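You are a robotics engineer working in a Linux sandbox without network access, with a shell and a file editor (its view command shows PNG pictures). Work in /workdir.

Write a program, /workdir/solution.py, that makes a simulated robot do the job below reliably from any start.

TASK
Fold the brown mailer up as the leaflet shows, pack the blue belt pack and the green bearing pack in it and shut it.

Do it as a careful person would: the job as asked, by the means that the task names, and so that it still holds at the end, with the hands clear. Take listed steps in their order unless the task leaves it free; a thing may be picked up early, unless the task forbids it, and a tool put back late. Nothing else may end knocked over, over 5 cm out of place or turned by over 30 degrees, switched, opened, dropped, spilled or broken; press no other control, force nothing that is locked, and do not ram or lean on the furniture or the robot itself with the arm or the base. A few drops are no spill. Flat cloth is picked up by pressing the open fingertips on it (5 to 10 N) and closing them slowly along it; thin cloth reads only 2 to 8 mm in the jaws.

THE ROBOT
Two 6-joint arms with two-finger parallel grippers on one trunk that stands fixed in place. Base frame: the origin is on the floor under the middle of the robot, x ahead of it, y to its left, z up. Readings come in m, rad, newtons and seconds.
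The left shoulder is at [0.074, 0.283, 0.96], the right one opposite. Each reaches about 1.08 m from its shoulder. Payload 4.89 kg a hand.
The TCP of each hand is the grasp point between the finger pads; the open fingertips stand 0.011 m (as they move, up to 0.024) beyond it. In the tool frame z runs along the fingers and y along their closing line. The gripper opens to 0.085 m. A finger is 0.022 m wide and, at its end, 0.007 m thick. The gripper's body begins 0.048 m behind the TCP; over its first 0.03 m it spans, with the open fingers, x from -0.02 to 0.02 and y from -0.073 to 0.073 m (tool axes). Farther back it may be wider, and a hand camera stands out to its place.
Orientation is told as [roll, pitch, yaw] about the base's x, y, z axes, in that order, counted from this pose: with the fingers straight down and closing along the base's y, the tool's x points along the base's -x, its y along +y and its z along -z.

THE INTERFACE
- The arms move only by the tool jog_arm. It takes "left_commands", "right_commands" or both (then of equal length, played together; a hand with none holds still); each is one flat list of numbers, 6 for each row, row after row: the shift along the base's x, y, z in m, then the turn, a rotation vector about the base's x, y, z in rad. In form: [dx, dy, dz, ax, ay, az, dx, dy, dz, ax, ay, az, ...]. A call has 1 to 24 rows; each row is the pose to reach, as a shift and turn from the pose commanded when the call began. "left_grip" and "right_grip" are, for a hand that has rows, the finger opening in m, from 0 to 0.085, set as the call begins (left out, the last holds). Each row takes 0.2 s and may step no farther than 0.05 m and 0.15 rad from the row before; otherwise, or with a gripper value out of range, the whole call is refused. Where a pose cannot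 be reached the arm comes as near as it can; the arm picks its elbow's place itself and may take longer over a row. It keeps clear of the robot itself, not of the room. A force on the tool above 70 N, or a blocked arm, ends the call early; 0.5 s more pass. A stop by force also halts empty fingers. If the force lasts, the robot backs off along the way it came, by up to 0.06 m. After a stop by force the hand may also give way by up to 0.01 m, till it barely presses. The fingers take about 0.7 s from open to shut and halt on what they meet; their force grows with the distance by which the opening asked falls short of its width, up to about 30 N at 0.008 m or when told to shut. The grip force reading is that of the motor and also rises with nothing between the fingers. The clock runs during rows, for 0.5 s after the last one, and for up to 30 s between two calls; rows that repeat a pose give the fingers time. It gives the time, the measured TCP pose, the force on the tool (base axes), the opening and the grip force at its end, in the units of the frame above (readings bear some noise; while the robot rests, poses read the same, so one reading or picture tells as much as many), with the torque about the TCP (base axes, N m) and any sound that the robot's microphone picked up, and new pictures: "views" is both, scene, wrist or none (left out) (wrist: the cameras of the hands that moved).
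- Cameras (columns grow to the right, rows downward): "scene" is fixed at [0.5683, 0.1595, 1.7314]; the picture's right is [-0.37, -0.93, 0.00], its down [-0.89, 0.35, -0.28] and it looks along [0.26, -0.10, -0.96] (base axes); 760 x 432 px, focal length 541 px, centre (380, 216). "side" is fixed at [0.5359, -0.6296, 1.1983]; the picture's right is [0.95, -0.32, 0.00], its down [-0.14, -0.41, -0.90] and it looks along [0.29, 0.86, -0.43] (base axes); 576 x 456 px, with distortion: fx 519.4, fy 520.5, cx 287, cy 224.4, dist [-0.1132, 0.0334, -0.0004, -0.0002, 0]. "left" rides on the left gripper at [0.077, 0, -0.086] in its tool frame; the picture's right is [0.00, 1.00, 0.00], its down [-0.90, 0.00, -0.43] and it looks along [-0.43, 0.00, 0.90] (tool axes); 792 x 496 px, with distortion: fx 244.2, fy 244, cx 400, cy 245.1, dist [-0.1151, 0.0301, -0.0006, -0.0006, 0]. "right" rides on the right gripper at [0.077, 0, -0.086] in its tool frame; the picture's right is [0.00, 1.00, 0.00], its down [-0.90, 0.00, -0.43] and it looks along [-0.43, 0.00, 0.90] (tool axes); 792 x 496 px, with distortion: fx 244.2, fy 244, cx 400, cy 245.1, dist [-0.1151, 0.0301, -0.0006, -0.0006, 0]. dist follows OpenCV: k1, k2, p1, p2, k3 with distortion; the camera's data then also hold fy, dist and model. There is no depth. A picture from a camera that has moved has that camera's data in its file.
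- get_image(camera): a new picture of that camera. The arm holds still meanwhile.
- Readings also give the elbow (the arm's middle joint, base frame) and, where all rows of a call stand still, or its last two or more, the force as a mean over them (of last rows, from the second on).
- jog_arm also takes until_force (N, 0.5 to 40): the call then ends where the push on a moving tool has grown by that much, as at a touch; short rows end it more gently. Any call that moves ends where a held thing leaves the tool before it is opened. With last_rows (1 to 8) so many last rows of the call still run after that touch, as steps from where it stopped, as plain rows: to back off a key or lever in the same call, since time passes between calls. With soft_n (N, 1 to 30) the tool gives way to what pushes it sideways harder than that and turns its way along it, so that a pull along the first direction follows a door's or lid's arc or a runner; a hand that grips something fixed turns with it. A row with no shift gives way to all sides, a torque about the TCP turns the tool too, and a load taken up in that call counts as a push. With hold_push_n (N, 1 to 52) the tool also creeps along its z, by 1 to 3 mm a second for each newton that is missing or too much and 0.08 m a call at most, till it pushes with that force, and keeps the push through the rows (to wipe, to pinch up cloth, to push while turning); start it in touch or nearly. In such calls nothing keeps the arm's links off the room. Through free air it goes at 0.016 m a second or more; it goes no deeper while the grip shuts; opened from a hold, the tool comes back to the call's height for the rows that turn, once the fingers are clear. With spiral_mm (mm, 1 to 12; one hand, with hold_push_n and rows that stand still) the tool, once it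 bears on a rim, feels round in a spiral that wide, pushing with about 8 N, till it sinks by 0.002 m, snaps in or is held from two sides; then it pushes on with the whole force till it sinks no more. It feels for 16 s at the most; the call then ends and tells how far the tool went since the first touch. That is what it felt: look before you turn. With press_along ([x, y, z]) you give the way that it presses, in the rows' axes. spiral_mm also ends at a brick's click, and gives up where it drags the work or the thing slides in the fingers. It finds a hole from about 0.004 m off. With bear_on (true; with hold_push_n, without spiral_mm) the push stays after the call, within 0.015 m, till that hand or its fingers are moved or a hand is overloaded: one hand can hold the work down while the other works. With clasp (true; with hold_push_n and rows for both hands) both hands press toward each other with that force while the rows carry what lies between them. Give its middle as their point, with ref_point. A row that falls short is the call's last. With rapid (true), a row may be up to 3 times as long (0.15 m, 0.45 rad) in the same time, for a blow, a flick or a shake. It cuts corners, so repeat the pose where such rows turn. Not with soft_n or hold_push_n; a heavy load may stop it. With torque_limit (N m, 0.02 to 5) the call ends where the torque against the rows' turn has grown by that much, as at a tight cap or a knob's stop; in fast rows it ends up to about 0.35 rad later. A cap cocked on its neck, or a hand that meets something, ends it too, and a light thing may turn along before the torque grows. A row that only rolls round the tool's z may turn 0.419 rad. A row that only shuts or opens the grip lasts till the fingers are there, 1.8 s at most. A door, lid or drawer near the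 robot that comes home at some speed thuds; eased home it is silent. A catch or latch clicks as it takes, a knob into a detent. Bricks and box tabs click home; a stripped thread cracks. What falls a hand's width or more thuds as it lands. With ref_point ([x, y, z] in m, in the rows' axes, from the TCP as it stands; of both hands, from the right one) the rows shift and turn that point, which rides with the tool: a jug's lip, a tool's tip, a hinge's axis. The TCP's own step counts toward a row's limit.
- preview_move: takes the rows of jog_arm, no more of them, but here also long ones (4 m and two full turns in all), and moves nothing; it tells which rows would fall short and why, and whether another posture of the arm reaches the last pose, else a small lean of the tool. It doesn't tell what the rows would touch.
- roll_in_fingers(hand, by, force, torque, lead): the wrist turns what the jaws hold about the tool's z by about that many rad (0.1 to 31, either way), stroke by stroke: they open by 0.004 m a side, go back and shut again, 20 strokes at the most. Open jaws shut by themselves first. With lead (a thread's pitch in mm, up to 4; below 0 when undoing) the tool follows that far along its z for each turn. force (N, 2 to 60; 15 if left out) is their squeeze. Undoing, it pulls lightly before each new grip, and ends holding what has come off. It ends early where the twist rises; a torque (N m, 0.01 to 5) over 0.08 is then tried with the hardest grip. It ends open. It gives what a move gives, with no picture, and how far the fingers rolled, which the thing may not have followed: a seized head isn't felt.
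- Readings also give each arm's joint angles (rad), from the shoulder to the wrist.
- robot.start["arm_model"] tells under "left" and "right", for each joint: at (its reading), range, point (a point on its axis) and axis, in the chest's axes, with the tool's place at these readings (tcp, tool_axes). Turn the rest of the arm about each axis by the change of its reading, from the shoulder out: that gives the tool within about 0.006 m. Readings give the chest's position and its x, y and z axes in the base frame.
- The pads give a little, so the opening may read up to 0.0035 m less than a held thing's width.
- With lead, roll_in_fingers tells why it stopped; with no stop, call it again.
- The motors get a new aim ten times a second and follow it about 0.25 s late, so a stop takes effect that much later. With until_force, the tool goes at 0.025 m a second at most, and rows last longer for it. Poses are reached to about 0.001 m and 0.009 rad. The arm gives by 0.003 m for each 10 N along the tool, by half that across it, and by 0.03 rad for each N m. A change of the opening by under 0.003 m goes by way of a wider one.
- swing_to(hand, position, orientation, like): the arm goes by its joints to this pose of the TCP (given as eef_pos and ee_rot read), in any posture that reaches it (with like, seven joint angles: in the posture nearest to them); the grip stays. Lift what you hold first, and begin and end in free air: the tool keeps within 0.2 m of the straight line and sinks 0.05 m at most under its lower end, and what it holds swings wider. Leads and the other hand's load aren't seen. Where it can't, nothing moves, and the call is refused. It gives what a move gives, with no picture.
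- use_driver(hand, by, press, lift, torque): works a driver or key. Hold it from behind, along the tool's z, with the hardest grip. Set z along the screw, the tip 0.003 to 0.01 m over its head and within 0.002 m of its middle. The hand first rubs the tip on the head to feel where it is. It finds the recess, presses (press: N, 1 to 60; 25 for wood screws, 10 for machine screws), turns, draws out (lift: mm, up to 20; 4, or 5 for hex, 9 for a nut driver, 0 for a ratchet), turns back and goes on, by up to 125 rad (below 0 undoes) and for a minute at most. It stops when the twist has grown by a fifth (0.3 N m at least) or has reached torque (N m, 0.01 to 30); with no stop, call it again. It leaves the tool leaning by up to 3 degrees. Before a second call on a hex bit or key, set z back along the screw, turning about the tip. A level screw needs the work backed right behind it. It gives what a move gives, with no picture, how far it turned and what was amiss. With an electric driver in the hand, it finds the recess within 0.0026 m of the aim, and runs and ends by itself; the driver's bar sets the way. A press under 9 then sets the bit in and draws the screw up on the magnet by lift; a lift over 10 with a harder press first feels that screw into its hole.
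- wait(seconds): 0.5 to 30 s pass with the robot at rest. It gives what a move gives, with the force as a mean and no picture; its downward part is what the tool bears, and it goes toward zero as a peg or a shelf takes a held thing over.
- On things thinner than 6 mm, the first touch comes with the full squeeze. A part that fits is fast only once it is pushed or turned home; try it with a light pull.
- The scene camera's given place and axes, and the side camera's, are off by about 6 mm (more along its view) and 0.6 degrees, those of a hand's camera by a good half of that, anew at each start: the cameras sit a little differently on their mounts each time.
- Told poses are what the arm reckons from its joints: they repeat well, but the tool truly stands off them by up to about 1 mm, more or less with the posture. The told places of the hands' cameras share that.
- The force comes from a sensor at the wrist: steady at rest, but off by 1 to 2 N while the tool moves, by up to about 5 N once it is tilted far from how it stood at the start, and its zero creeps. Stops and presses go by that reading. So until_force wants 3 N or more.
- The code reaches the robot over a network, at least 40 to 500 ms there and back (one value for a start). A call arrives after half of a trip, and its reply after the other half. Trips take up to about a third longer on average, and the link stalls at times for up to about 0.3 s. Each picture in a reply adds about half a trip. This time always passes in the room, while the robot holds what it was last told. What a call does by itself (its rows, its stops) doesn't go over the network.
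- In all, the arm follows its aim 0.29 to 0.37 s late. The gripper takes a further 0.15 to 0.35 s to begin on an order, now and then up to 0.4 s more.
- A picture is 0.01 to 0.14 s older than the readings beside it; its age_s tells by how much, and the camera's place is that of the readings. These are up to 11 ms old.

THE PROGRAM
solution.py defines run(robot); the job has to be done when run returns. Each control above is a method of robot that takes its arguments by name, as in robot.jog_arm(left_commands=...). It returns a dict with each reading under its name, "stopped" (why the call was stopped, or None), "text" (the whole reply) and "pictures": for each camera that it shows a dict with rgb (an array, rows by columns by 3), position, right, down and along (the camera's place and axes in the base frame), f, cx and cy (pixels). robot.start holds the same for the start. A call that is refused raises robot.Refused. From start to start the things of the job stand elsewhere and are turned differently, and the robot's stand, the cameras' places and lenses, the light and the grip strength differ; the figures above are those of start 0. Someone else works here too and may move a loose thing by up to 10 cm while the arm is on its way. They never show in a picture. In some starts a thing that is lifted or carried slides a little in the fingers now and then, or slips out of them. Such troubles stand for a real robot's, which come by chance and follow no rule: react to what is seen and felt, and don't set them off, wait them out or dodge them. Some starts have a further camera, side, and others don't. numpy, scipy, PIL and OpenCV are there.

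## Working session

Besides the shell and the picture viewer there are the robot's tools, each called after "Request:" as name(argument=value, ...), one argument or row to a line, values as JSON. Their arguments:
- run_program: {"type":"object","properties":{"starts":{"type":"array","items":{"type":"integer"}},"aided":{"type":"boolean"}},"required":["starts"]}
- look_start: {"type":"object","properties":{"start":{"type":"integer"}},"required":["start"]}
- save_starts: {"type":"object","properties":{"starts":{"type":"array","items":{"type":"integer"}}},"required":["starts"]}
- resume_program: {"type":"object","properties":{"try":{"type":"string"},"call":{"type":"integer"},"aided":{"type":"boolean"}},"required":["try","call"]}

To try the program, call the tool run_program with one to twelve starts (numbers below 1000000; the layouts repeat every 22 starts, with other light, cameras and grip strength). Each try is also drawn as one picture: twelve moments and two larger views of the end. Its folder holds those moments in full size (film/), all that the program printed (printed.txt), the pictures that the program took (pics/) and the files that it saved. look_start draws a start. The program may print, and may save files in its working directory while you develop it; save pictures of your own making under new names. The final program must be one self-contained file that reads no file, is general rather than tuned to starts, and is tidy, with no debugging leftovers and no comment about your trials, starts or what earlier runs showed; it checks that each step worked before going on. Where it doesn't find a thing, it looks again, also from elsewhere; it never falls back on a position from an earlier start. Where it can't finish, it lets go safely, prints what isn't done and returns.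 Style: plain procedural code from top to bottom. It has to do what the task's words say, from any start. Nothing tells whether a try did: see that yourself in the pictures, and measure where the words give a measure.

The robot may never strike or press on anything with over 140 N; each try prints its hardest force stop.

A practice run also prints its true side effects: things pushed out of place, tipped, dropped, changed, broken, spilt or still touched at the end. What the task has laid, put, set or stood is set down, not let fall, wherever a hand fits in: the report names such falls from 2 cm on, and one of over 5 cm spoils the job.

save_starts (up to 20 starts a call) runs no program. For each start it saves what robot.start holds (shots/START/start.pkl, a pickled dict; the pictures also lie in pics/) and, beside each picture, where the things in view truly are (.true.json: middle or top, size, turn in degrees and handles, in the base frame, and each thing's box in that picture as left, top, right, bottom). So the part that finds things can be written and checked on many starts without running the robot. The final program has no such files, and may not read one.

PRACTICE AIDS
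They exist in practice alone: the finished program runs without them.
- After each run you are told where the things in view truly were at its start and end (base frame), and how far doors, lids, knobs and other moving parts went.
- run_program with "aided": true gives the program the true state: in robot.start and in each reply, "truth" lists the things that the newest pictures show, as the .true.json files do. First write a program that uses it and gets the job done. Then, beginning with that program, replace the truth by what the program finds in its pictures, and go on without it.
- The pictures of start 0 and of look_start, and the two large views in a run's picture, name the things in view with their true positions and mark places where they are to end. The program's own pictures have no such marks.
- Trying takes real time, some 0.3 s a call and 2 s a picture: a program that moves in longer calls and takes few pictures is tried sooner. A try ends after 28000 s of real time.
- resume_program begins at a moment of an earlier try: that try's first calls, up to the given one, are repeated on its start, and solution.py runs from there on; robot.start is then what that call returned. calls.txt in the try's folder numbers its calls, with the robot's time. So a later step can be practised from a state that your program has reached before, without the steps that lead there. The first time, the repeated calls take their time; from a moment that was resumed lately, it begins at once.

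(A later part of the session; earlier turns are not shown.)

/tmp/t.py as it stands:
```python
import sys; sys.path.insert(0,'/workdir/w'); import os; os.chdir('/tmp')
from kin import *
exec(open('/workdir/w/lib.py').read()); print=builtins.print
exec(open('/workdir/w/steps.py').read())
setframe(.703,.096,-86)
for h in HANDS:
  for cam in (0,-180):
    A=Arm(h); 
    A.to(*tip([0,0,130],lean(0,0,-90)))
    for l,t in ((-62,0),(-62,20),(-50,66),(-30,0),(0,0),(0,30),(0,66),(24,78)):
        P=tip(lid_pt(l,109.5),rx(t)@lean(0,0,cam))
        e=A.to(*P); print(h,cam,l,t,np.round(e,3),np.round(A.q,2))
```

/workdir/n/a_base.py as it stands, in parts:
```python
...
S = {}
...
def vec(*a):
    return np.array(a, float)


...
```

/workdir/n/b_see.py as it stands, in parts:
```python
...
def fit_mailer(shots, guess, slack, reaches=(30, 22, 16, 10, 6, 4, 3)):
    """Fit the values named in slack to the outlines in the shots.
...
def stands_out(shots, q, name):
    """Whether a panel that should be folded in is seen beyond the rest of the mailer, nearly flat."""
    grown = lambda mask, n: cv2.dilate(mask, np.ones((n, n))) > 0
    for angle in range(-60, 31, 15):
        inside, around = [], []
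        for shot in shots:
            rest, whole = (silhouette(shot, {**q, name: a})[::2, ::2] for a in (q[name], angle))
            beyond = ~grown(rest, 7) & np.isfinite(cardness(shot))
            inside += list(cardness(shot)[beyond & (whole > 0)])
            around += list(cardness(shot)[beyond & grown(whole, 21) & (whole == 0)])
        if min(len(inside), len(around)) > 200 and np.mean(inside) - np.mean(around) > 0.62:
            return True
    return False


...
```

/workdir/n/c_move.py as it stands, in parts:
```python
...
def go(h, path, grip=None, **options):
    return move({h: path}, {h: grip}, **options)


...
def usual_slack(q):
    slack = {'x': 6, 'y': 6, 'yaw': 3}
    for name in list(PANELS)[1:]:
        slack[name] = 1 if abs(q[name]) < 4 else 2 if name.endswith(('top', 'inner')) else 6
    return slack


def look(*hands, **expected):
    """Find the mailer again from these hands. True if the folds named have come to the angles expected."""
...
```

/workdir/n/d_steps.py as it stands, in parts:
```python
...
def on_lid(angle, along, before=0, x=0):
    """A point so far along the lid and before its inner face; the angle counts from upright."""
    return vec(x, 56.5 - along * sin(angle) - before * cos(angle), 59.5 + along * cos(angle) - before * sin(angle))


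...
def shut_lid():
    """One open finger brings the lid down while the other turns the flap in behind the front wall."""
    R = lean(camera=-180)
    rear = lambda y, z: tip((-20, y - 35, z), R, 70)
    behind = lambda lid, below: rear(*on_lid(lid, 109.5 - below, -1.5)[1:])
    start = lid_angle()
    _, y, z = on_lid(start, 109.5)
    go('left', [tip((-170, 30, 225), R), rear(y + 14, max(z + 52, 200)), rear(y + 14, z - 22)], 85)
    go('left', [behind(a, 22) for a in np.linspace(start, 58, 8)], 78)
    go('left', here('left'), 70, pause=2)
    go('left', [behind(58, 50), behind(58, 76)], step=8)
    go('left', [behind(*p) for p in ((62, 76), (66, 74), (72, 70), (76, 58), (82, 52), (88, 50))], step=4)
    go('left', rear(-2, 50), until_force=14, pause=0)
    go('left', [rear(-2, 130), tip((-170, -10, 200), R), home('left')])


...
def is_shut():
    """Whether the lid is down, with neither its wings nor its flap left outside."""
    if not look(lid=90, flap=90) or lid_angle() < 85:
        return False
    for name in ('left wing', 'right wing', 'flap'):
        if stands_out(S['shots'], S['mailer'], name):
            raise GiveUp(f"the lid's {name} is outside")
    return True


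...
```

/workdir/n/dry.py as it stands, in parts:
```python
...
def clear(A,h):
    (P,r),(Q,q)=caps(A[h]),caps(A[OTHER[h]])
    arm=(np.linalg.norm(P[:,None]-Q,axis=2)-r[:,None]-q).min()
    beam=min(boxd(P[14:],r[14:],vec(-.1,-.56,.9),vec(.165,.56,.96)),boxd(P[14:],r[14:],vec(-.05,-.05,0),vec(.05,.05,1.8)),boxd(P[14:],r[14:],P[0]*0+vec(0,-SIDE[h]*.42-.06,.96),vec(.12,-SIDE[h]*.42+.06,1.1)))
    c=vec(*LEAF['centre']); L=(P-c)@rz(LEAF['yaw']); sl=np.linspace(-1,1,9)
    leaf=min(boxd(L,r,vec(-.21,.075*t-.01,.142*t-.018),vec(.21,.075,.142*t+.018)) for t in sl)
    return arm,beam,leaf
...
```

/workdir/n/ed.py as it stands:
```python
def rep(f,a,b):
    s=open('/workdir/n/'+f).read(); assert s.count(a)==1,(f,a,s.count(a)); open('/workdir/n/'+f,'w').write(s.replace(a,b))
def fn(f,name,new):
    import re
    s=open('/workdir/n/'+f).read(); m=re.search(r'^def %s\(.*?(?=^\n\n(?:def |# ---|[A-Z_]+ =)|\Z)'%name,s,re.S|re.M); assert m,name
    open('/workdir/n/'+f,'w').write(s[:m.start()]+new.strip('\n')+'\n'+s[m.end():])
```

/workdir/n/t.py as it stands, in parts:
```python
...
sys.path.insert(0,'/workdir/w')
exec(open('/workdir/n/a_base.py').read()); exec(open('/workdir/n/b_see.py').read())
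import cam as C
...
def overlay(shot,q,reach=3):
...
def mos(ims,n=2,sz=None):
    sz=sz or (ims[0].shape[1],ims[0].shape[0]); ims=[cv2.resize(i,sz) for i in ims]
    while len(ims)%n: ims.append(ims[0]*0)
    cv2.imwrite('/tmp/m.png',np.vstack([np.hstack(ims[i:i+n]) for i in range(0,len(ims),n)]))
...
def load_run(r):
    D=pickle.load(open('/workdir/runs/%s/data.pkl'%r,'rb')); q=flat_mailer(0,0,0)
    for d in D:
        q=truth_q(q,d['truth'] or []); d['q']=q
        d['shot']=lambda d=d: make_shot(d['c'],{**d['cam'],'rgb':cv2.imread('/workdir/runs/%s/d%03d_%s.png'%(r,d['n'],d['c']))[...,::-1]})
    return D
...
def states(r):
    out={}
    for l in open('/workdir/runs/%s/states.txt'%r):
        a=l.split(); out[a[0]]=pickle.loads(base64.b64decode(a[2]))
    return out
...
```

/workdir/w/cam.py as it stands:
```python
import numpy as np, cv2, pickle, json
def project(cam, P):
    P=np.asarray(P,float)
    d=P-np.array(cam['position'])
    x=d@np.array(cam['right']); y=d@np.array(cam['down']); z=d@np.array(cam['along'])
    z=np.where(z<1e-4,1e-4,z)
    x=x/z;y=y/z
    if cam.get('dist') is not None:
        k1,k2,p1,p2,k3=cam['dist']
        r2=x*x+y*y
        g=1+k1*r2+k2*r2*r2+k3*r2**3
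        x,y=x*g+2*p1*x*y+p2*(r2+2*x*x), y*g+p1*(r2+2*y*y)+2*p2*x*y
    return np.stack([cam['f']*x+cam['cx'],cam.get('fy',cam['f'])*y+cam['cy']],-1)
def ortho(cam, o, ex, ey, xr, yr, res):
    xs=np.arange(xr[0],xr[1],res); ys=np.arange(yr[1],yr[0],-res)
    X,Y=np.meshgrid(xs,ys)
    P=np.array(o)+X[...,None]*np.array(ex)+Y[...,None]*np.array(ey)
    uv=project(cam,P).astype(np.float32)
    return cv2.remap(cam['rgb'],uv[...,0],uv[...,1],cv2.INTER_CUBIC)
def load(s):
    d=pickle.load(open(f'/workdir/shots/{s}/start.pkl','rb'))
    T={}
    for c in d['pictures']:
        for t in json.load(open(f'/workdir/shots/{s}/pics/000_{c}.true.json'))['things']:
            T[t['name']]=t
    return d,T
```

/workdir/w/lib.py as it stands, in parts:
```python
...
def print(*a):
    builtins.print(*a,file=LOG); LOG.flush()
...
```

View /tmp/a.png

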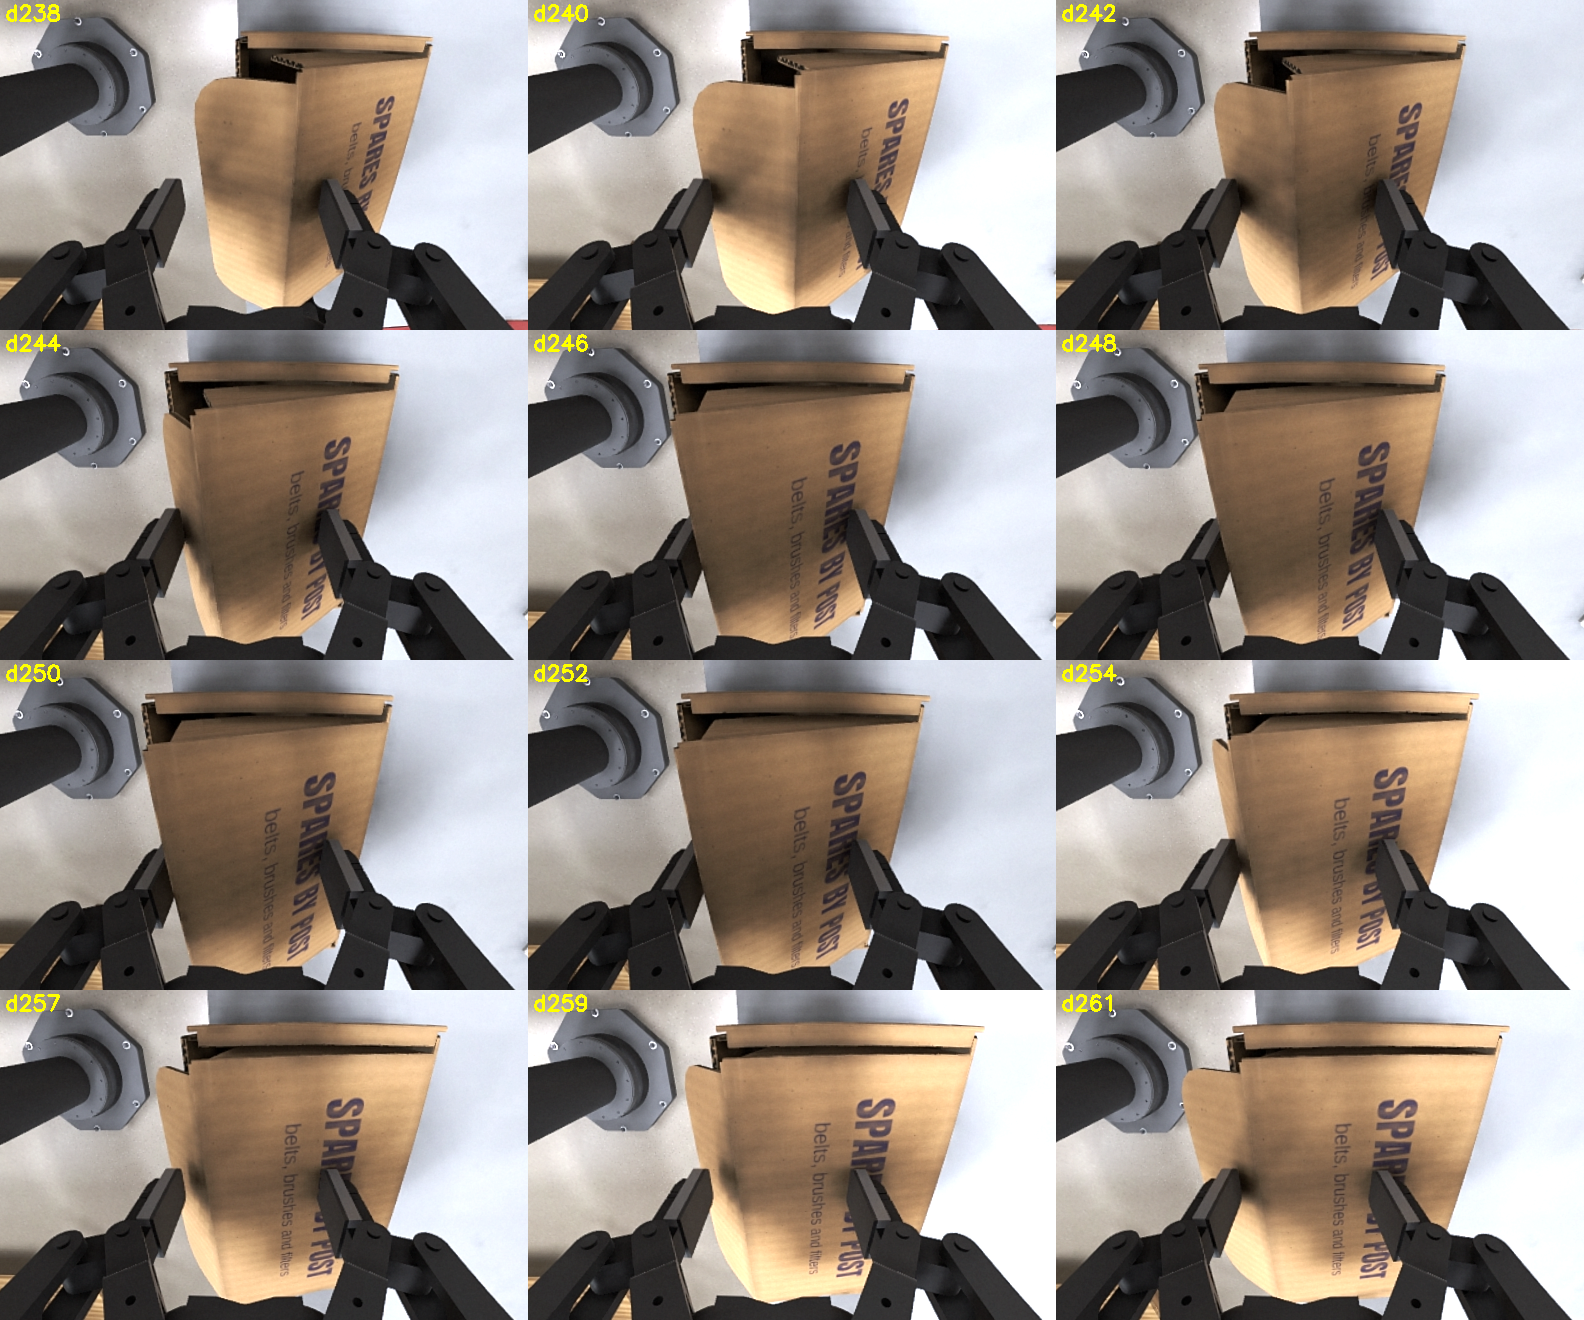

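```bash
cd /workdir && cat > /tmp/t1.py <<'E'
exec(open('/workdir/n/t.py').read())
r='045_start10'; D=load_run(r); S.update(states('043_start10')['shut']); q0=dict(S['mailer']); print({k:round(v,1) for k,v in q0.items() if not isinstance(k,tuple)})
ims=[]
for d in D:
    if d['c']!='left' or d['n']>261: continue
    sh=d['shot'](); best=[]
    for lid in (56,62,68,76,85):
      for flap in (58,80,105):
        q,a,_=fit_mailer([sh],{**q0,'x':d['q']['x'],'y':d['q']['y'],'yaw':d['q']['yaw'],'lid':lid,'flap':flap},{'lid':8,'flap':15,'x':.5,'y':.5},(16,10,6,4,3)); best.append((a,q))
    a,q=max(best,key=lambda b:b[0]); print(d['n'],'%.2f lid %.1f flap %.1f'%(a,q['lid']+q['back']-90,q['flap'])); ims.append(overlay(sh,q)[100:430,140:668])
mos(ims[:9],3)
E
python3 /tmp/t1.py
```

```text
{'base': 0.0, 'front': np.float64(86.9), 'back': np.float64(88.4), 'lid': np.float64(-1.3), 'flap': np.float64(61.6), 'left front ear': np.float64(89.9), 'left back ear': np.float64(90.0), 'left outer': np.float64(88.4), 'left top': np.float64(90.4), 'left inner': np.float64(90.0), 'left wing': np.float64(90.9), 'right front ear': np.float64(89.9), 'right back ear': np.float64(90.0), 'right outer': np.float64(90.1), 'right top': np.float64(90.8), 'right inner': np.float64(90.0), 'right wing': np.float64(90.8), 'x': np.float64(676.1), 'y': np.float64(79.4), 'yaw': np.float64(-90.0), 'z': np.float64(740.2), 'roll': 0.0, 'pitch': 0.0}
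238 0.80 lid 56.1 flap 60.8
240 0.75 lid 55.7 flap 60.5
242 0.72 lid 55.5 flap 76.0
244 0.73 lid 55.9 flap 94.0
246 0.63 lid 53.6 flap 103.3
248 0.68 lid 56.5 flap 103.0
250 0.67 lid 57.4 flap 104.0
252 0.33 lid 63.2 flap 90.1
254 0.34 lid 70.6 flap 76.6
257 0.35 lid 78.4 flap 60.1
259 0.36 lid 81.2 flap 57.3
261 0.35 lid 85.3 flap 37.2
```

View /tmp/m.png

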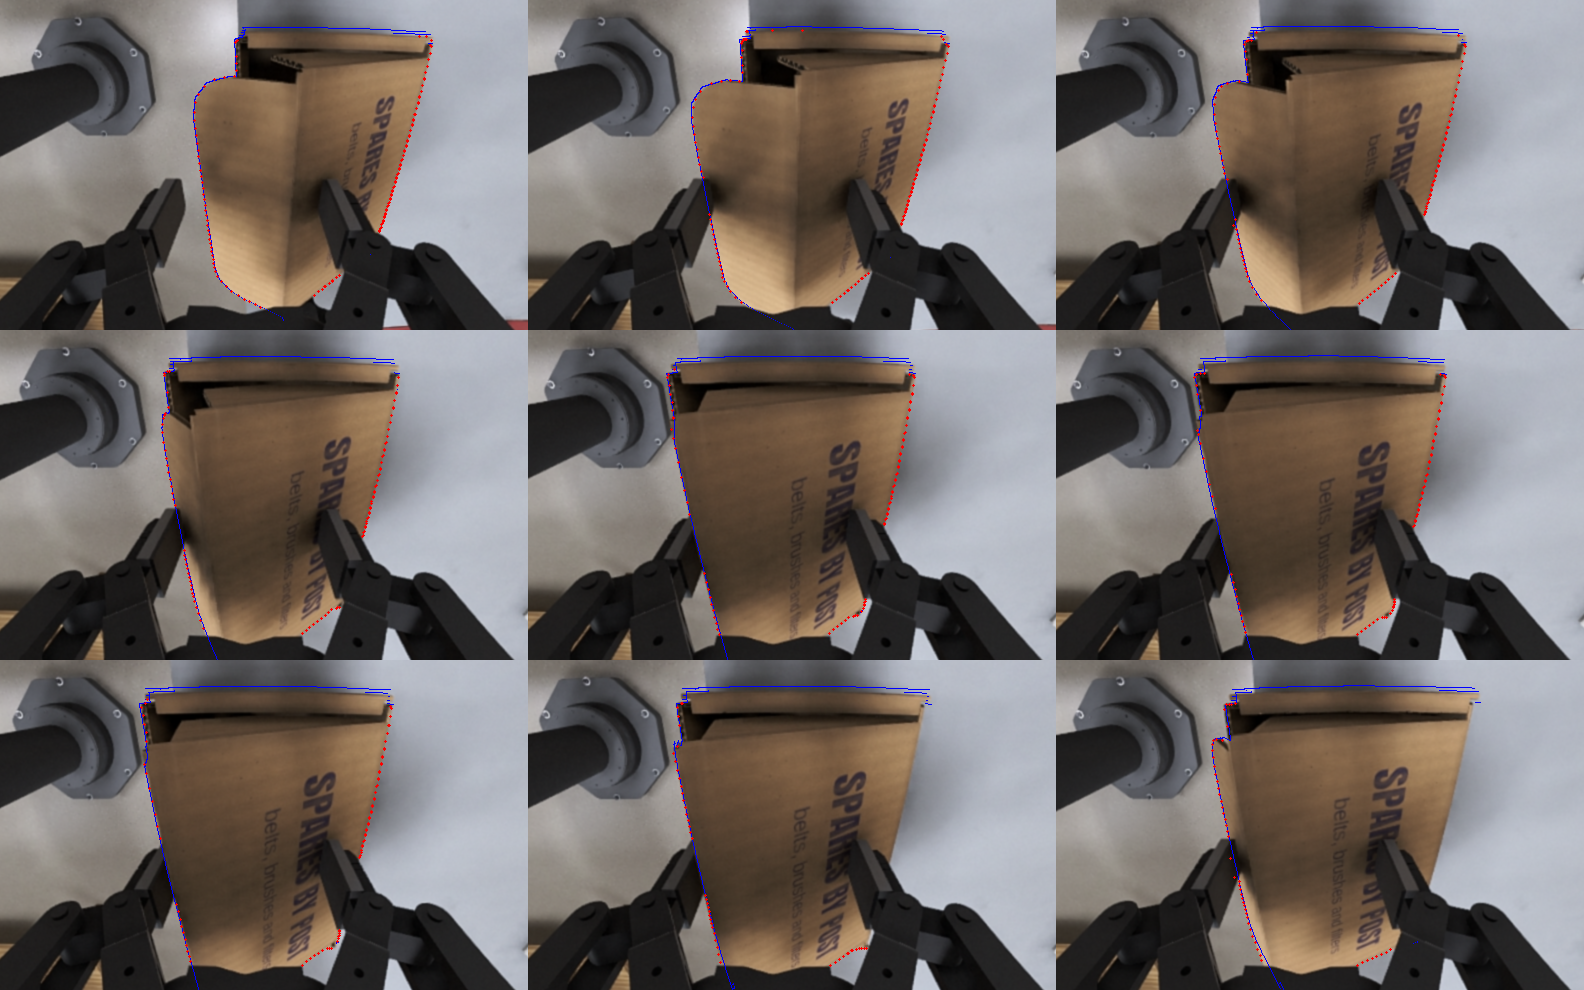

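```bash
cd /workdir && python3 - <<'E'
exec(open('/workdir/n/ed.py').read())
rep('d_steps.py',"""    behind = lambda lid, below: rear(*on_lid(lid, 109.5 - below, -1.5)[1:])
""","""    behind = lambda lid, below, give=0: rear(*on_lid(lid, 109.5 - below, -1.5)[1:] - vec(0, give))
""")
rep('d_steps.py',"""    go('left', [behind(*p) for p in ((62, 76), (66, 74), (72, 70), (76, 58), (82, 52), (88, 50))], step=4)
""","""    go('left', [behind(*p) for p in ((62, 76), (66, 74, 1.5), (72, 70, 3), (77, 67, 3.5), (80, 66, 3.5))], step=4)
    go('left', [behind(83, 56, 2), behind(88, 50)], step=5)
""")
rep('d_steps.py',"""    if not look(lid=90, flap=90) or""","""    S['mailer'] = {**S['mailer'], 'back': 88.0, 'lid': 44.0, 'flap': 55.0}
    if not look(lid=92, flap=90) or""")
rep('b_see.py',"for angle in range(-60, 31, 15):","for angle in range(-60, 61, 15):")
rep('b_see.py',"is seen beyond the rest of the mailer, nearly flat.","is seen standing out beyond the rest of the mailer.")
E
cat > /tmp/t1.py <<'E'
exec(open('/workdir/n/t.py').read()); exec(open('/workdir/n/c_move.py').read())
for p in sorted(glob.glob('/workdir/runs/04[1-5]_*')):
    r=p.split('/')[-1]; st=states(r)
    if 'shut' not in st: continue
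    D=load_run(r); S.clear(); S.update(st['shut']); ds=[d for d in D if d['where']=='look']
    if not ds or 'is_shut' not in open(p+'/log.txt').read(): continue
    sh=[d['shot']() for d in ds[-2:]]; b={**S['mailer'],'back':88.,'lid':44.,'flap':55.}; a={**b,'lid':92.,'flap':90.}
    qa,aa,_=fit_mailer(sh,a,usual_slack(a)); qb,ab,_=fit_mailer(sh,b,usual_slack(b))
    print(r,'%.2f %.0f | %.2f %.0f'%(aa,qa['lid']+qa['back']-90,ab,qb['lid']+qb['back']-90),[stands_out(sh,qa,n) for n in('left wing','right wing','flap')],flush=True)
E
python3 /tmp/t1.py; ./mk resume=043_start10:shut
```

```text
042_start18 0.91 91 | 0.84 42 [False, False, False]
042_start19 0.95 92 | 0.90 44 [False, False, False]
042_start2 0.91 93 | 0.86 36 [False, False, False]
042_start4 0.97 91 | 0.92 39 [False, False, False]
042_start5 0.85 92 | 0.76 44 [False, False, False]
042_start6 0.93 93 | 0.86 48 [False, False, False]
042_start7 0.95 90 | 0.93 39 [False, False, False]
042_start8 0.97 94 | 0.87 47 [False, False, False]
043_start0 0.93 91 | 0.87 42 [False, False, False]
043_start1 0.92 91 | 0.89 41 [False, False, False]
043_start10 0.76 92 | 0.96 42 [True, True, False]
043_start14 0.97 93 | 0.90 44 [False, False, False]
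043_start15 0.89 92 | 0.83 37 [False, False, False]
043_start16 0.84 92 | 0.74 44 [False, False, False]
043_start2 0.97 91 | 0.90 39 [False, False, False]
043_start20 0.96 93 | 0.89 43 [False, False, False]
043_start21 0.87 93 | 0.80 46 [False, False, False]
043_start6 0.98 92 | 0.92 38 [False, False, False]
045_start10 0.73 92 | 0.98 45 [False, True, False]
UNDEFINED _AID in jog_arm
UNDEFINED _AID in _look
resume 043_start10 call 231
```

Request:
resume_program(
  try="043_start10",
  call=231,
  aided=true,
)

```text
start 10: the program ran to its end; ended at 587 s after 31 calls; force stops 0; side effects: none; picture: runs/046_start10/film.png
truly, at the start (base frame, m): brown mailer middle [0.734, 0.095, 0.741], turned -89.0 degrees; blue belt pack middle [0.884, 0.345, 0.748], turned -12.0 degrees; brown mailer inside top [0.738, 0.095, 0.743], turned -89.0 degrees; green bearing pack middle [0.975, -0.192, 0.748], turned 111.0 degrees; brown mailer right front ear middle [0.653, -0.022, 0.741], turned to -0.0 degrees (shut 90.0, open 0.0); brown mailer right inner wall middle [0.738, -0.092, 0.741], turned to 0.0 degrees (shut 90.0, open 0.0); brown mailer left inner wall middle [0.731, 0.281, 0.741], turned to 0.0 degrees (shut 90.0, open 0.0); brown mailer left front ear middle [0.648, 0.208, 0.741], turned to -0.0 degrees (shut 90.0, open 0.0); brown mailer right wall top middle [0.737, -0.06, 0.741], turned to 0.0 degrees (shut 90.0, open 0.0); brown mailer left wall top middle [0.731, 0.249, 0.741], turned to 0.0 degrees (shut 90.0, open 0.0); brown mailer right outer wall middle [0.737, -0.028, 0.741], turned to -0.0 degrees (shut 90.0, open 0.0); brown mailer left outer wall middle [0.732, 0.217, 0.741], turned to -0.0 degrees (shut 90.0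, open 0.0); brown mailer front wall middle [0.649, 0.093, 0.741], turned to 0.0 degrees (shut 90.0, open 0.0); brown mailer left back ear middle [0.816, 0.211, 0.741], turned to 0.0 degrees (shut 90.0, open 0.0); brown mailer right back ear middle [0.821, -0.019, 0.741], turned to 0.0 degrees (shut 90.0, open 0.0); green cloth middle [0.738, -0.449, 0.755], its own corners [[0.784, -0.405, 0.741], [0.672, -0.436, 0.741], [0.655, -0.507, 0.741], [0.863, -0.476, 0.741]], 30% lying open
truly, at the end (base frame, m): brown mailer middle [0.666, 0.083, 0.741], turned -84.0 degrees; blue belt pack middle [0.695, 0.085, 0.751], turned -85.0 degrees; green bearing pack middle [0.645, 0.08, 0.751], turned 96.0 degrees; brown mailer left wall top middle [0.657, 0.172, 0.799], turned to 92.4 degrees (shut 90.0, open 0.0); brown mailer right wall top middle [0.676, -0.007, 0.799], turned to 93.0 degrees (shut 90.0, open 0.0); brown mailer left outer wall middle [0.656, 0.176, 0.771], turned to 89.5 degrees (shut 90.0, open 0.0); brown mailer right outer wall middle [0.676, -0.01, 0.771], turned to 89.5 degrees (shut 90.0, open 0.0); brown mailer left lid wing middle [0.658, 0.164, 0.776], turned to 90.8 degrees (shut 90.0, open 0.0); brown mailer left inner wall middle [0.657, 0.168, 0.771], turned to 86.9 degrees (shut 90.0, open 0.0); brown mailer left front ear middle [0.624, 0.169, 0.771], turned to 89.5 degrees (shut 90.0, open 0.0); brown mailer right lid wing middle [0.675, 0.001, 0.776], turned to 91.3 degrees (shut 90.0, open 0.0); brown mailer right inner wall middle [0.676, -0.003, 0.771], turned to 86.3 degrees (shut 90.0, open 0.0); brown mailer right front ear middle [0.643, -0.011, 0.771], turned to 89.5 degrees (shut 90.0, open 0.0); brown mailer lid middle [0.667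, 0.083, 0.797], turned to 91.0 degrees (shut 90.0, open 0.0); brown mailer back wall middle [0.722, 0.088, 0.771], turned to 91.3 degrees (shut 90.0, open 0.0); brown mailer tuck flap middle [0.613, 0.077, 0.769], turned to 88.5 degrees (shut 90.0, open 0.0)
truly, parts that move: brown mailer right front ear turns from 90 (shut) to 0 (open) degrees: -0 at the start, -0 to 89.7 on the way, 89.5 at the end; brown mailer right inner wall turns from 90 (shut) to 0 (open) degrees: 0 at the start, 0 to 86.4 on the way, 86.3 at the end; brown mailer left inner wall turns from 90 (shut) to 0 (open) degrees: 0 at the start, 0 to 86.9 on the way, 86.9 at the end; brown mailer left front ear turns from 90 (shut) to 0 (open) degrees: -0 at the start, -0 to 89.5 on the way, 89.5 at the end; brown mailer right wall top turns from 90 (shut) to 0 (open) degrees: 0 at the start, 0 to 93 on the way, 93 at the end; brown mailer left wall top turns from 90 (shut) to 0 (open) degrees: 0 at the start, 0 to 92.6 on the way, 92.4 at the end; brown mailer right outer wall turns from 90 (shut) to 0 (open) degrees: -0 at the start, -0 to 90.1 on the way, 89.5 at the end; brown mailer left outer wall turns from 90 (shut) to 0 (open) degrees: -0 at the start, -0 to 89.5 on the way, 89.5 at the end
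The mailer is folded, packed and shut.
```

```bash
cd /workdir && ./lg 046_start10 . 14; ./mk
```

```text
/workdir/runs/046_start10
== shut call 231 edge 67.5 0.4
#232 510s hold_box R(98.2 -14.9 66.8) F(-0 0 0) w0.0/15 
#233 512s bear/hold_box R(97.8 -14.6 58.0) F(0 0 1) w0.0/18 TOUCH
#234 514s pres/hold_box R(97.3 -14.6 57.6) F(1 -4 17) w0.0/18 
#235 518s shut_lid L(-19.6 41.6 154.0) F(0 -1 1) w85.3/0 
#236 521s shut_lid L(-19.4 -51.1 111.5) F(0 0 2) w78.5/1 
#237 523s shut_lid L(-19.5 -51.2 109.1) F(0 -0 2) w70.9/1 
#238 526s shut_lid L(-19.2 -6.1 80.8) F(1 -3 3) w71.3/2 
#239 530s shut_lid L(-19.6 -16.3 76.1) F(0 4 15) w75.6/16 
#240 533s shut_lid L(-21.6 -30.2 76.4) F(-3 13 17) w76.0/16 
#241 534s shut_lid L(-21.4 -29.1 75.9) F(-1 -0 4) w71.6/5 TOUCH
#242 535s shut_lid L(-21.8 -33.5 103.2) F(-0 -1 0) w84.2/1 stopped in row 3 (left hand): the held thing left the tool
#243 540s shut_lid L(-199.7 -0.8 142.7) F(-0 -1 1) w70.6/0 
#244 542s ease/free_box R(98.3 -14.7 64.6) F(-1 1 -0) w0.0/15 
The mailer is folded, packed and shut.
UNDEFINED _AID in jog_arm
UNDEFINED _AID in _look
```

Request:
run_program(
  starts=[23,25,26,27,29,30,32,33,35,39,40,41],
  aided=true,
)

```text
start 23: the program ran to its end; ended at 465 s after 230 calls; force stops 0; side effects: none; picture: runs/047_start23/film.png
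truly, at the start (base frame, m): brown mailer middle [0.741, 0.135, 0.741], turned -93.0 degrees; blue belt pack middle [0.956, 0.346, 0.748], turned -83.0 degrees; brown mailer inside top [0.745, 0.135, 0.743], turned -93.0 degrees; green bearing pack middle [0.829, -0.112, 0.748], turned -158.0 degrees; brown mailer left front ear middle [0.664, 0.255, 0.741], turned to -0.0 degrees (shut 90.0, open 0.0); brown mailer right inner wall middle [0.731, -0.051, 0.741], turned to 0.0 degrees (shut 90.0, open 0.0); brown mailer left wall top middle [0.75, 0.29, 0.741], turned to 0.0 degrees (shut 90.0, open 0.0); brown mailer left inner wall middle [0.752, 0.322, 0.741], turned to 0.0 degrees (shut 90.0, open 0.0); brown mailer left outer wall middle [0.748, 0.258, 0.741], turned to -0.0 degrees (shut 90.0, open 0.0); brown mailer right wall top middle [0.733, -0.019, 0.741], turned to 0.0 degrees (shut 90.0, open 0.0); brown mailer right front ear middle [0.651, 0.025, 0.741], turned to -0.0 degrees (shut 90.0, open 0.0); brown mailer front wall middle [0.656, 0.14, 0.741], turned to 0.0 degrees (shut 90.0, open 0.0); brown mailer right outer wall middle [0.734, 0.013, 0.741], turned to -0.0 degrees (shut 90.0, open 0.0); brown mailer left back ear middle [0.832, 0.245, 0.741], turned to 0.0 degrees (shut 90.0, open 0.0); brown mailer right back ear middle [0.819, 0.016, 0.741], turned to 0.0 degrees (shut 90.0, open 0.0); brown mailer back wall middle [0.827, 0.131, 0.741], turned to -0.0 degrees (shut 90.0, open 0.0)
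truly, at the end (base frame, m): brown mailer middle [0.678, 0.115, 0.741], turned -88.0 degrees; blue belt pack middle [0.707, 0.116, 0.751], turned -88.0 degrees; brown mailer inside top [0.682, 0.115, 0.743], turned -88.0 degrees; green bearing pack middle [0.66, 0.116, 0.751], turned -87.0 degrees; brown mailer right wall top middle [0.681, 0.025, 0.799], turned to 92.4 degrees (shut 90.0, open 0.0); brown mailer left wall top middle [0.675, 0.205, 0.8], turned to 87.2 degrees (shut 90.0, open 0.0); brown mailer right outer wall middle [0.681, 0.022, 0.771], turned to 89.5 degrees (shut 90.0, open 0.0); brown mailer left outer wall middle [0.675, 0.209, 0.771], turned to 89.5 degrees (shut 90.0, open 0.0); brown mailer right lid wing middle [0.681, 0.033, 0.776], turned to 89.4 degrees (shut 90.0, open 0.0); brown mailer right inner wall middle [0.681, 0.029, 0.771], turned to 86.9 degrees (shut 90.0, open 0.0); brown mailer right front ear middle [0.647, 0.024, 0.771], turned to 89.5 degrees (shut 90.0, open 0.0); brown mailer right back ear middle [0.712, 0.026, 0.769], turned to 89.5 degrees (shut 90.0, open 0.0); brown mailer left lid wing middle [0.676, 0.197, 0.776], turned to 90.3 degrees (shut 90.0, open 0.0); brown mailer left inner wall middle [0.675, 0.202, 0.771], turned to 92.1 degrees (shut 90.0, open 0.0); brown mailer left front ear middle [0.641, 0.204, 0.771], turned to 89.5 degrees (shut 90.0, open 0.0); brown mailer left back ear middle [0.706, 0.206, 0.769], turned to 89.5 degrees (shut 90.0, open 0.0)
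truly, parts that move: brown mailer left front ear turns from 90 (shut) to 0 (open) degrees: -0 at the start, -18 to 158.4 on the way, 89.5 at the end; brown mailer right inner wall turns from 90 (shut) to 0 (open) degrees: 0 at the start, 0 to 108.5 on the way, 86.9 at the end; brown mailer left wall top turns from 90 (shut) to 0 (open) degrees: 0 at the start, 0 to 89.7 on the way, 87.2 at the end; brown mailer left inner wall turns from 90 (shut) to 0 (open) degrees: 0 at the start, 0 to 109.2 on the way, 92.1 at the end; brown mailer left outer wall turns from 90 (shut) to 0 (open) degrees: -0 at the start, -0 to 90.3 on the way, 89.5 at the end; brown mailer right wall top turns from 90 (shut) to 0 (open) degrees: 0 at the start, 0 to 95.6 on the way, 92.4 at the end; brown mailer right front ear turns from 90 (shut) to 0 (open) degrees: -0 at the start, -18 to 158.9 on the way, 89.5 at the end; brown mailer front wall turns from 90 (shut) to 0 (open) degrees: 0 at the start, -0.9 to 141.6 on the way, 84.8 at the end
The mailer is folded, packed and shut.

start 25: the program ran to its end; ended at 481 s after 232 calls; force stops 0; side effects: none; picture: runs/047_start25/film.png
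truly, at the start (base frame, m): brown mailer middle [0.745, 0.05, 0.741], turned -90.0 degrees; blue belt pack middle [0.836, 0.354, 0.748], turned -87.0 degrees; brown mailer inside top [0.749, 0.05, 0.743], turned -90.0 degrees; green bearing pack middle [0.858, -0.163, 0.748], turned -85.0 degrees; brown mailer left front ear middle [0.661, 0.164, 0.741], turned to -0.0 degrees (shut 90.0, open 0.0); brown mailer left inner wall middle [0.745, 0.236, 0.741], turned to 0.0 degrees (shut 90.0, open 0.0); brown mailer left wall top middle [0.745, 0.205, 0.741], turned to 0.0 degrees (shut 90.0, open 0.0); brown mailer right front ear middle [0.661, -0.065, 0.741], turned to -0.0 degrees (shut 90.0, open 0.0); brown mailer left outer wall middle [0.745, 0.172, 0.741], turned to -0.0 degrees (shut 90.0, open 0.0); brown mailer right inner wall middle [0.746, -0.137, 0.741], turned to 0.0 degrees (shut 90.0, open 0.0); brown mailer right wall top middle [0.746, -0.105, 0.741], turned to 0.0 degrees (shut 90.0, open 0.0); brown mailer front wall middle [0.66, 0.05, 0.741], turned to 0.0 degrees (shut 90.0, open 0.0); brown mailer right outer wall middle [0.746, -0.073, 0.741], turned to -0.0 degrees (shut 90.0, open 0.0); green cloth middle [0.738, -0.399, 0.755], its own corners [[0.784, -0.355, 0.741], [0.672, -0.386, 0.741], [0.655, -0.457, 0.741], [0.863, -0.426, 0.741]], 30% lying open; brown mailer left back ear middle [0.829, 0.165, 0.741], turned to 0.0 degrees (shut 90.0, open 0.0)
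truly, at the end (base frame, m): brown mailer middle [0.676, 0.094, 0.741], turned -88.0 degrees; blue belt pack middle [0.707, 0.094, 0.751], turned -88.0 degrees; brown mailer inside top [0.68, 0.094, 0.743], turned -88.0 degrees; green bearing pack middle [0.656, 0.094, 0.751], turned -87.0 degrees; brown mailer right wall top middle [0.679, 0.004, 0.799], turned to 92.5 degrees (shut 90.0, open 0.0); brown mailer left wall top middle [0.673, 0.184, 0.8], turned to 87.6 degrees (shut 90.0, open 0.0); brown mailer right outer wall middle [0.679, 0.001, 0.771], turned to 89.5 degrees (shut 90.0, open 0.0); brown mailer left outer wall middle [0.673, 0.188, 0.771], turned to 89.5 degrees (shut 90.0, open 0.0); brown mailer right lid wing middle [0.679, 0.013, 0.776], turned to 91.6 degrees (shut 90.0, open 0.0); brown mailer left lid wing middle [0.674, 0.176, 0.776], turned to 89.4 degrees (shut 90.0, open 0.0); brown mailer right inner wall middle [0.679, 0.008, 0.771], turned to 86.8 degrees (shut 90.0, open 0.0); brown mailer left inner wall middle [0.673, 0.18, 0.771], turned to 91.7 degrees (shut 90.0, open 0.0); brown mailer right front ear middle [0.645, 0.003, 0.771], turned to 89.5 degrees (shut 90.0, open 0.0); brown mailer right back ear middle [0.71, 0.005, 0.769], turned to 89.5 degrees (shut 90.0, open 0.0); brown mailer left back ear middle [0.704, 0.185, 0.769], turned to 89.5 degrees (shut 90.0, open 0.0); brown mailer left front ear middle [0.639, 0.183, 0.771], turned to 89.5 degrees (shut 90.0, open 0.0)
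truly, parts that move: brown mailer left front ear turns from 90 (shut) to 0 (open) degrees: -0 at the start, -22.6 to 157.4 on the way, 89.5 at the end; brown mailer left inner wall turns from 90 (shut) to 0 (open) degrees: 0 at the start, 0 to 108.7 on the way, 91.7 at the end; brown mailer left wall top turns from 90 (shut) to 0 (open) degrees: 0 at the start, 0 to 89.8 on the way, 87.6 at the end; brown mailer right front ear turns from 90 (shut) to 0 (open) degrees: -0 at the start, -22.6 to 156.4 on the way, 89.5 at the end; brown mailer left outer wall turns from 90 (shut) to 0 (open) degrees: -0 at the start, -0 to 90.4 on the way, 89.5 at the end; brown mailer right inner wall turns from 90 (shut) to 0 (open) degrees: 0 at the start, 0 to 108.7 on the way, 86.8 at the end; brown mailer right wall top turns from 90 (shut) to 0 (open) degrees: 0 at the start, 0 to 95.6 on the way, 92.5 at the end; brown mailer front wall turns from 90 (shut) to 0 (open) degrees: 0 at the start, -1 to 143.2 on the way, 85 at the end
The mailer is folded, packed and shut.

start 26: the program ran to its end; ended at 527 s after 244 calls; force stops 0; side effects: none; picture: runs/047_start26/film.png
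truly, at the start (base frame, m): brown mailer middle [0.764, 0.075, 0.741], turned -125.0 degrees; blue belt pack middle [0.756, 0.307, 0.748], turned -144.0 degrees; brown mailer inside top [0.767, 0.072, 0.743], turned -125.0 degrees; green bearing pack middle [0.841, -0.225, 0.748], turned -141.0 degrees; brown mailer left front ear middle [0.761, 0.217, 0.741], turned to -0.0 degrees (shut 90.0, open 0.0); brown mailer front wall middle [0.694, 0.124, 0.741], turned to 0.0 degrees (shut 90.0, open 0.0); brown mailer right inner wall middle [0.657, -0.078, 0.741], turned to 0.0 degrees (shut 90.0, open 0.0); brown mailer left outer wall middle [0.835, 0.175, 0.741], turned to -0.0 degrees (shut 90.0, open 0.0); brown mailer right wall top middle [0.675, -0.052, 0.741], turned to 0.0 degrees (shut 90.0, open 0.0); brown mailer left wall top middle [0.853, 0.201, 0.741], turned to 0.0 degrees (shut 90.0, open 0.0); brown mailer left inner wall middle [0.872, 0.227, 0.741], turned to 0.0 degrees (shut 90.0, open 0.0); brown mailer right outer wall middle [0.693, -0.025, 0.741], turned to -0.0 degrees (shut 90.0, open 0.0); brown mailer right front ear middle [0.629, 0.029, 0.741], turned to -0.0 degrees (shut 90.0, open 0.0); brown mailer right back ear middle [0.767, -0.068, 0.741], turned to 0.0 degrees (shut 90.0, open 0.0)
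truly, at the end (base frame, m): brown mailer middle [0.676, 0.048, 0.741], turned -92.0 degrees; blue belt pack middle [0.702, 0.048, 0.751], turned -92.0 degrees; brown mailer inside top [0.68, 0.048, 0.743], turned -92.0 degrees; green bearing pack middle [0.656, 0.048, 0.751], turned -92.0 degrees; brown mailer left wall top middle [0.679, 0.139, 0.8], turned to 78.5 degrees (shut 90.0, open 0.0); brown mailer right wall top middle [0.674, -0.042, 0.8], turned to 89.6 degrees (shut 90.0, open 0.0); brown mailer left outer wall middle [0.679, 0.142, 0.771], turned to 89.6 degrees (shut 90.0, open 0.0); brown mailer right outer wall middle [0.673, -0.045, 0.771], turned to 89.5 degrees (shut 90.0, open 0.0); brown mailer left inner wall middle [0.679, 0.135, 0.772], turned to 100.7 degrees (shut 90.0, open 0.0); brown mailer left lid wing middle [0.679, 0.13, 0.776], turned to 90.6 degrees (shut 90.0, open 0.0); brown mailer left front ear middle [0.644, 0.14, 0.772], turned to 89.5 degrees (shut 90.0, open 0.0); brown mailer left back ear middle [0.71, 0.138, 0.769], turned to 89.5 degrees (shut 90.0, open 0.0); brown mailer right lid wing middle [0.674, -0.034, 0.776], turned to 89.8 degrees (shut 90.0, open 0.0); brown mailer right inner wall middle [0.674, -0.038, 0.771], turned to 89.7 degrees (shut 90.0, open 0.0); brown mailer right front ear middle [0.639, -0.041, 0.772], turned to 89.4 degrees (shut 90.0, open 0.0); brown mailer right back ear middle [0.704, -0.043, 0.769], turned to 89.5 degrees (shut 90.0, open 0.0)
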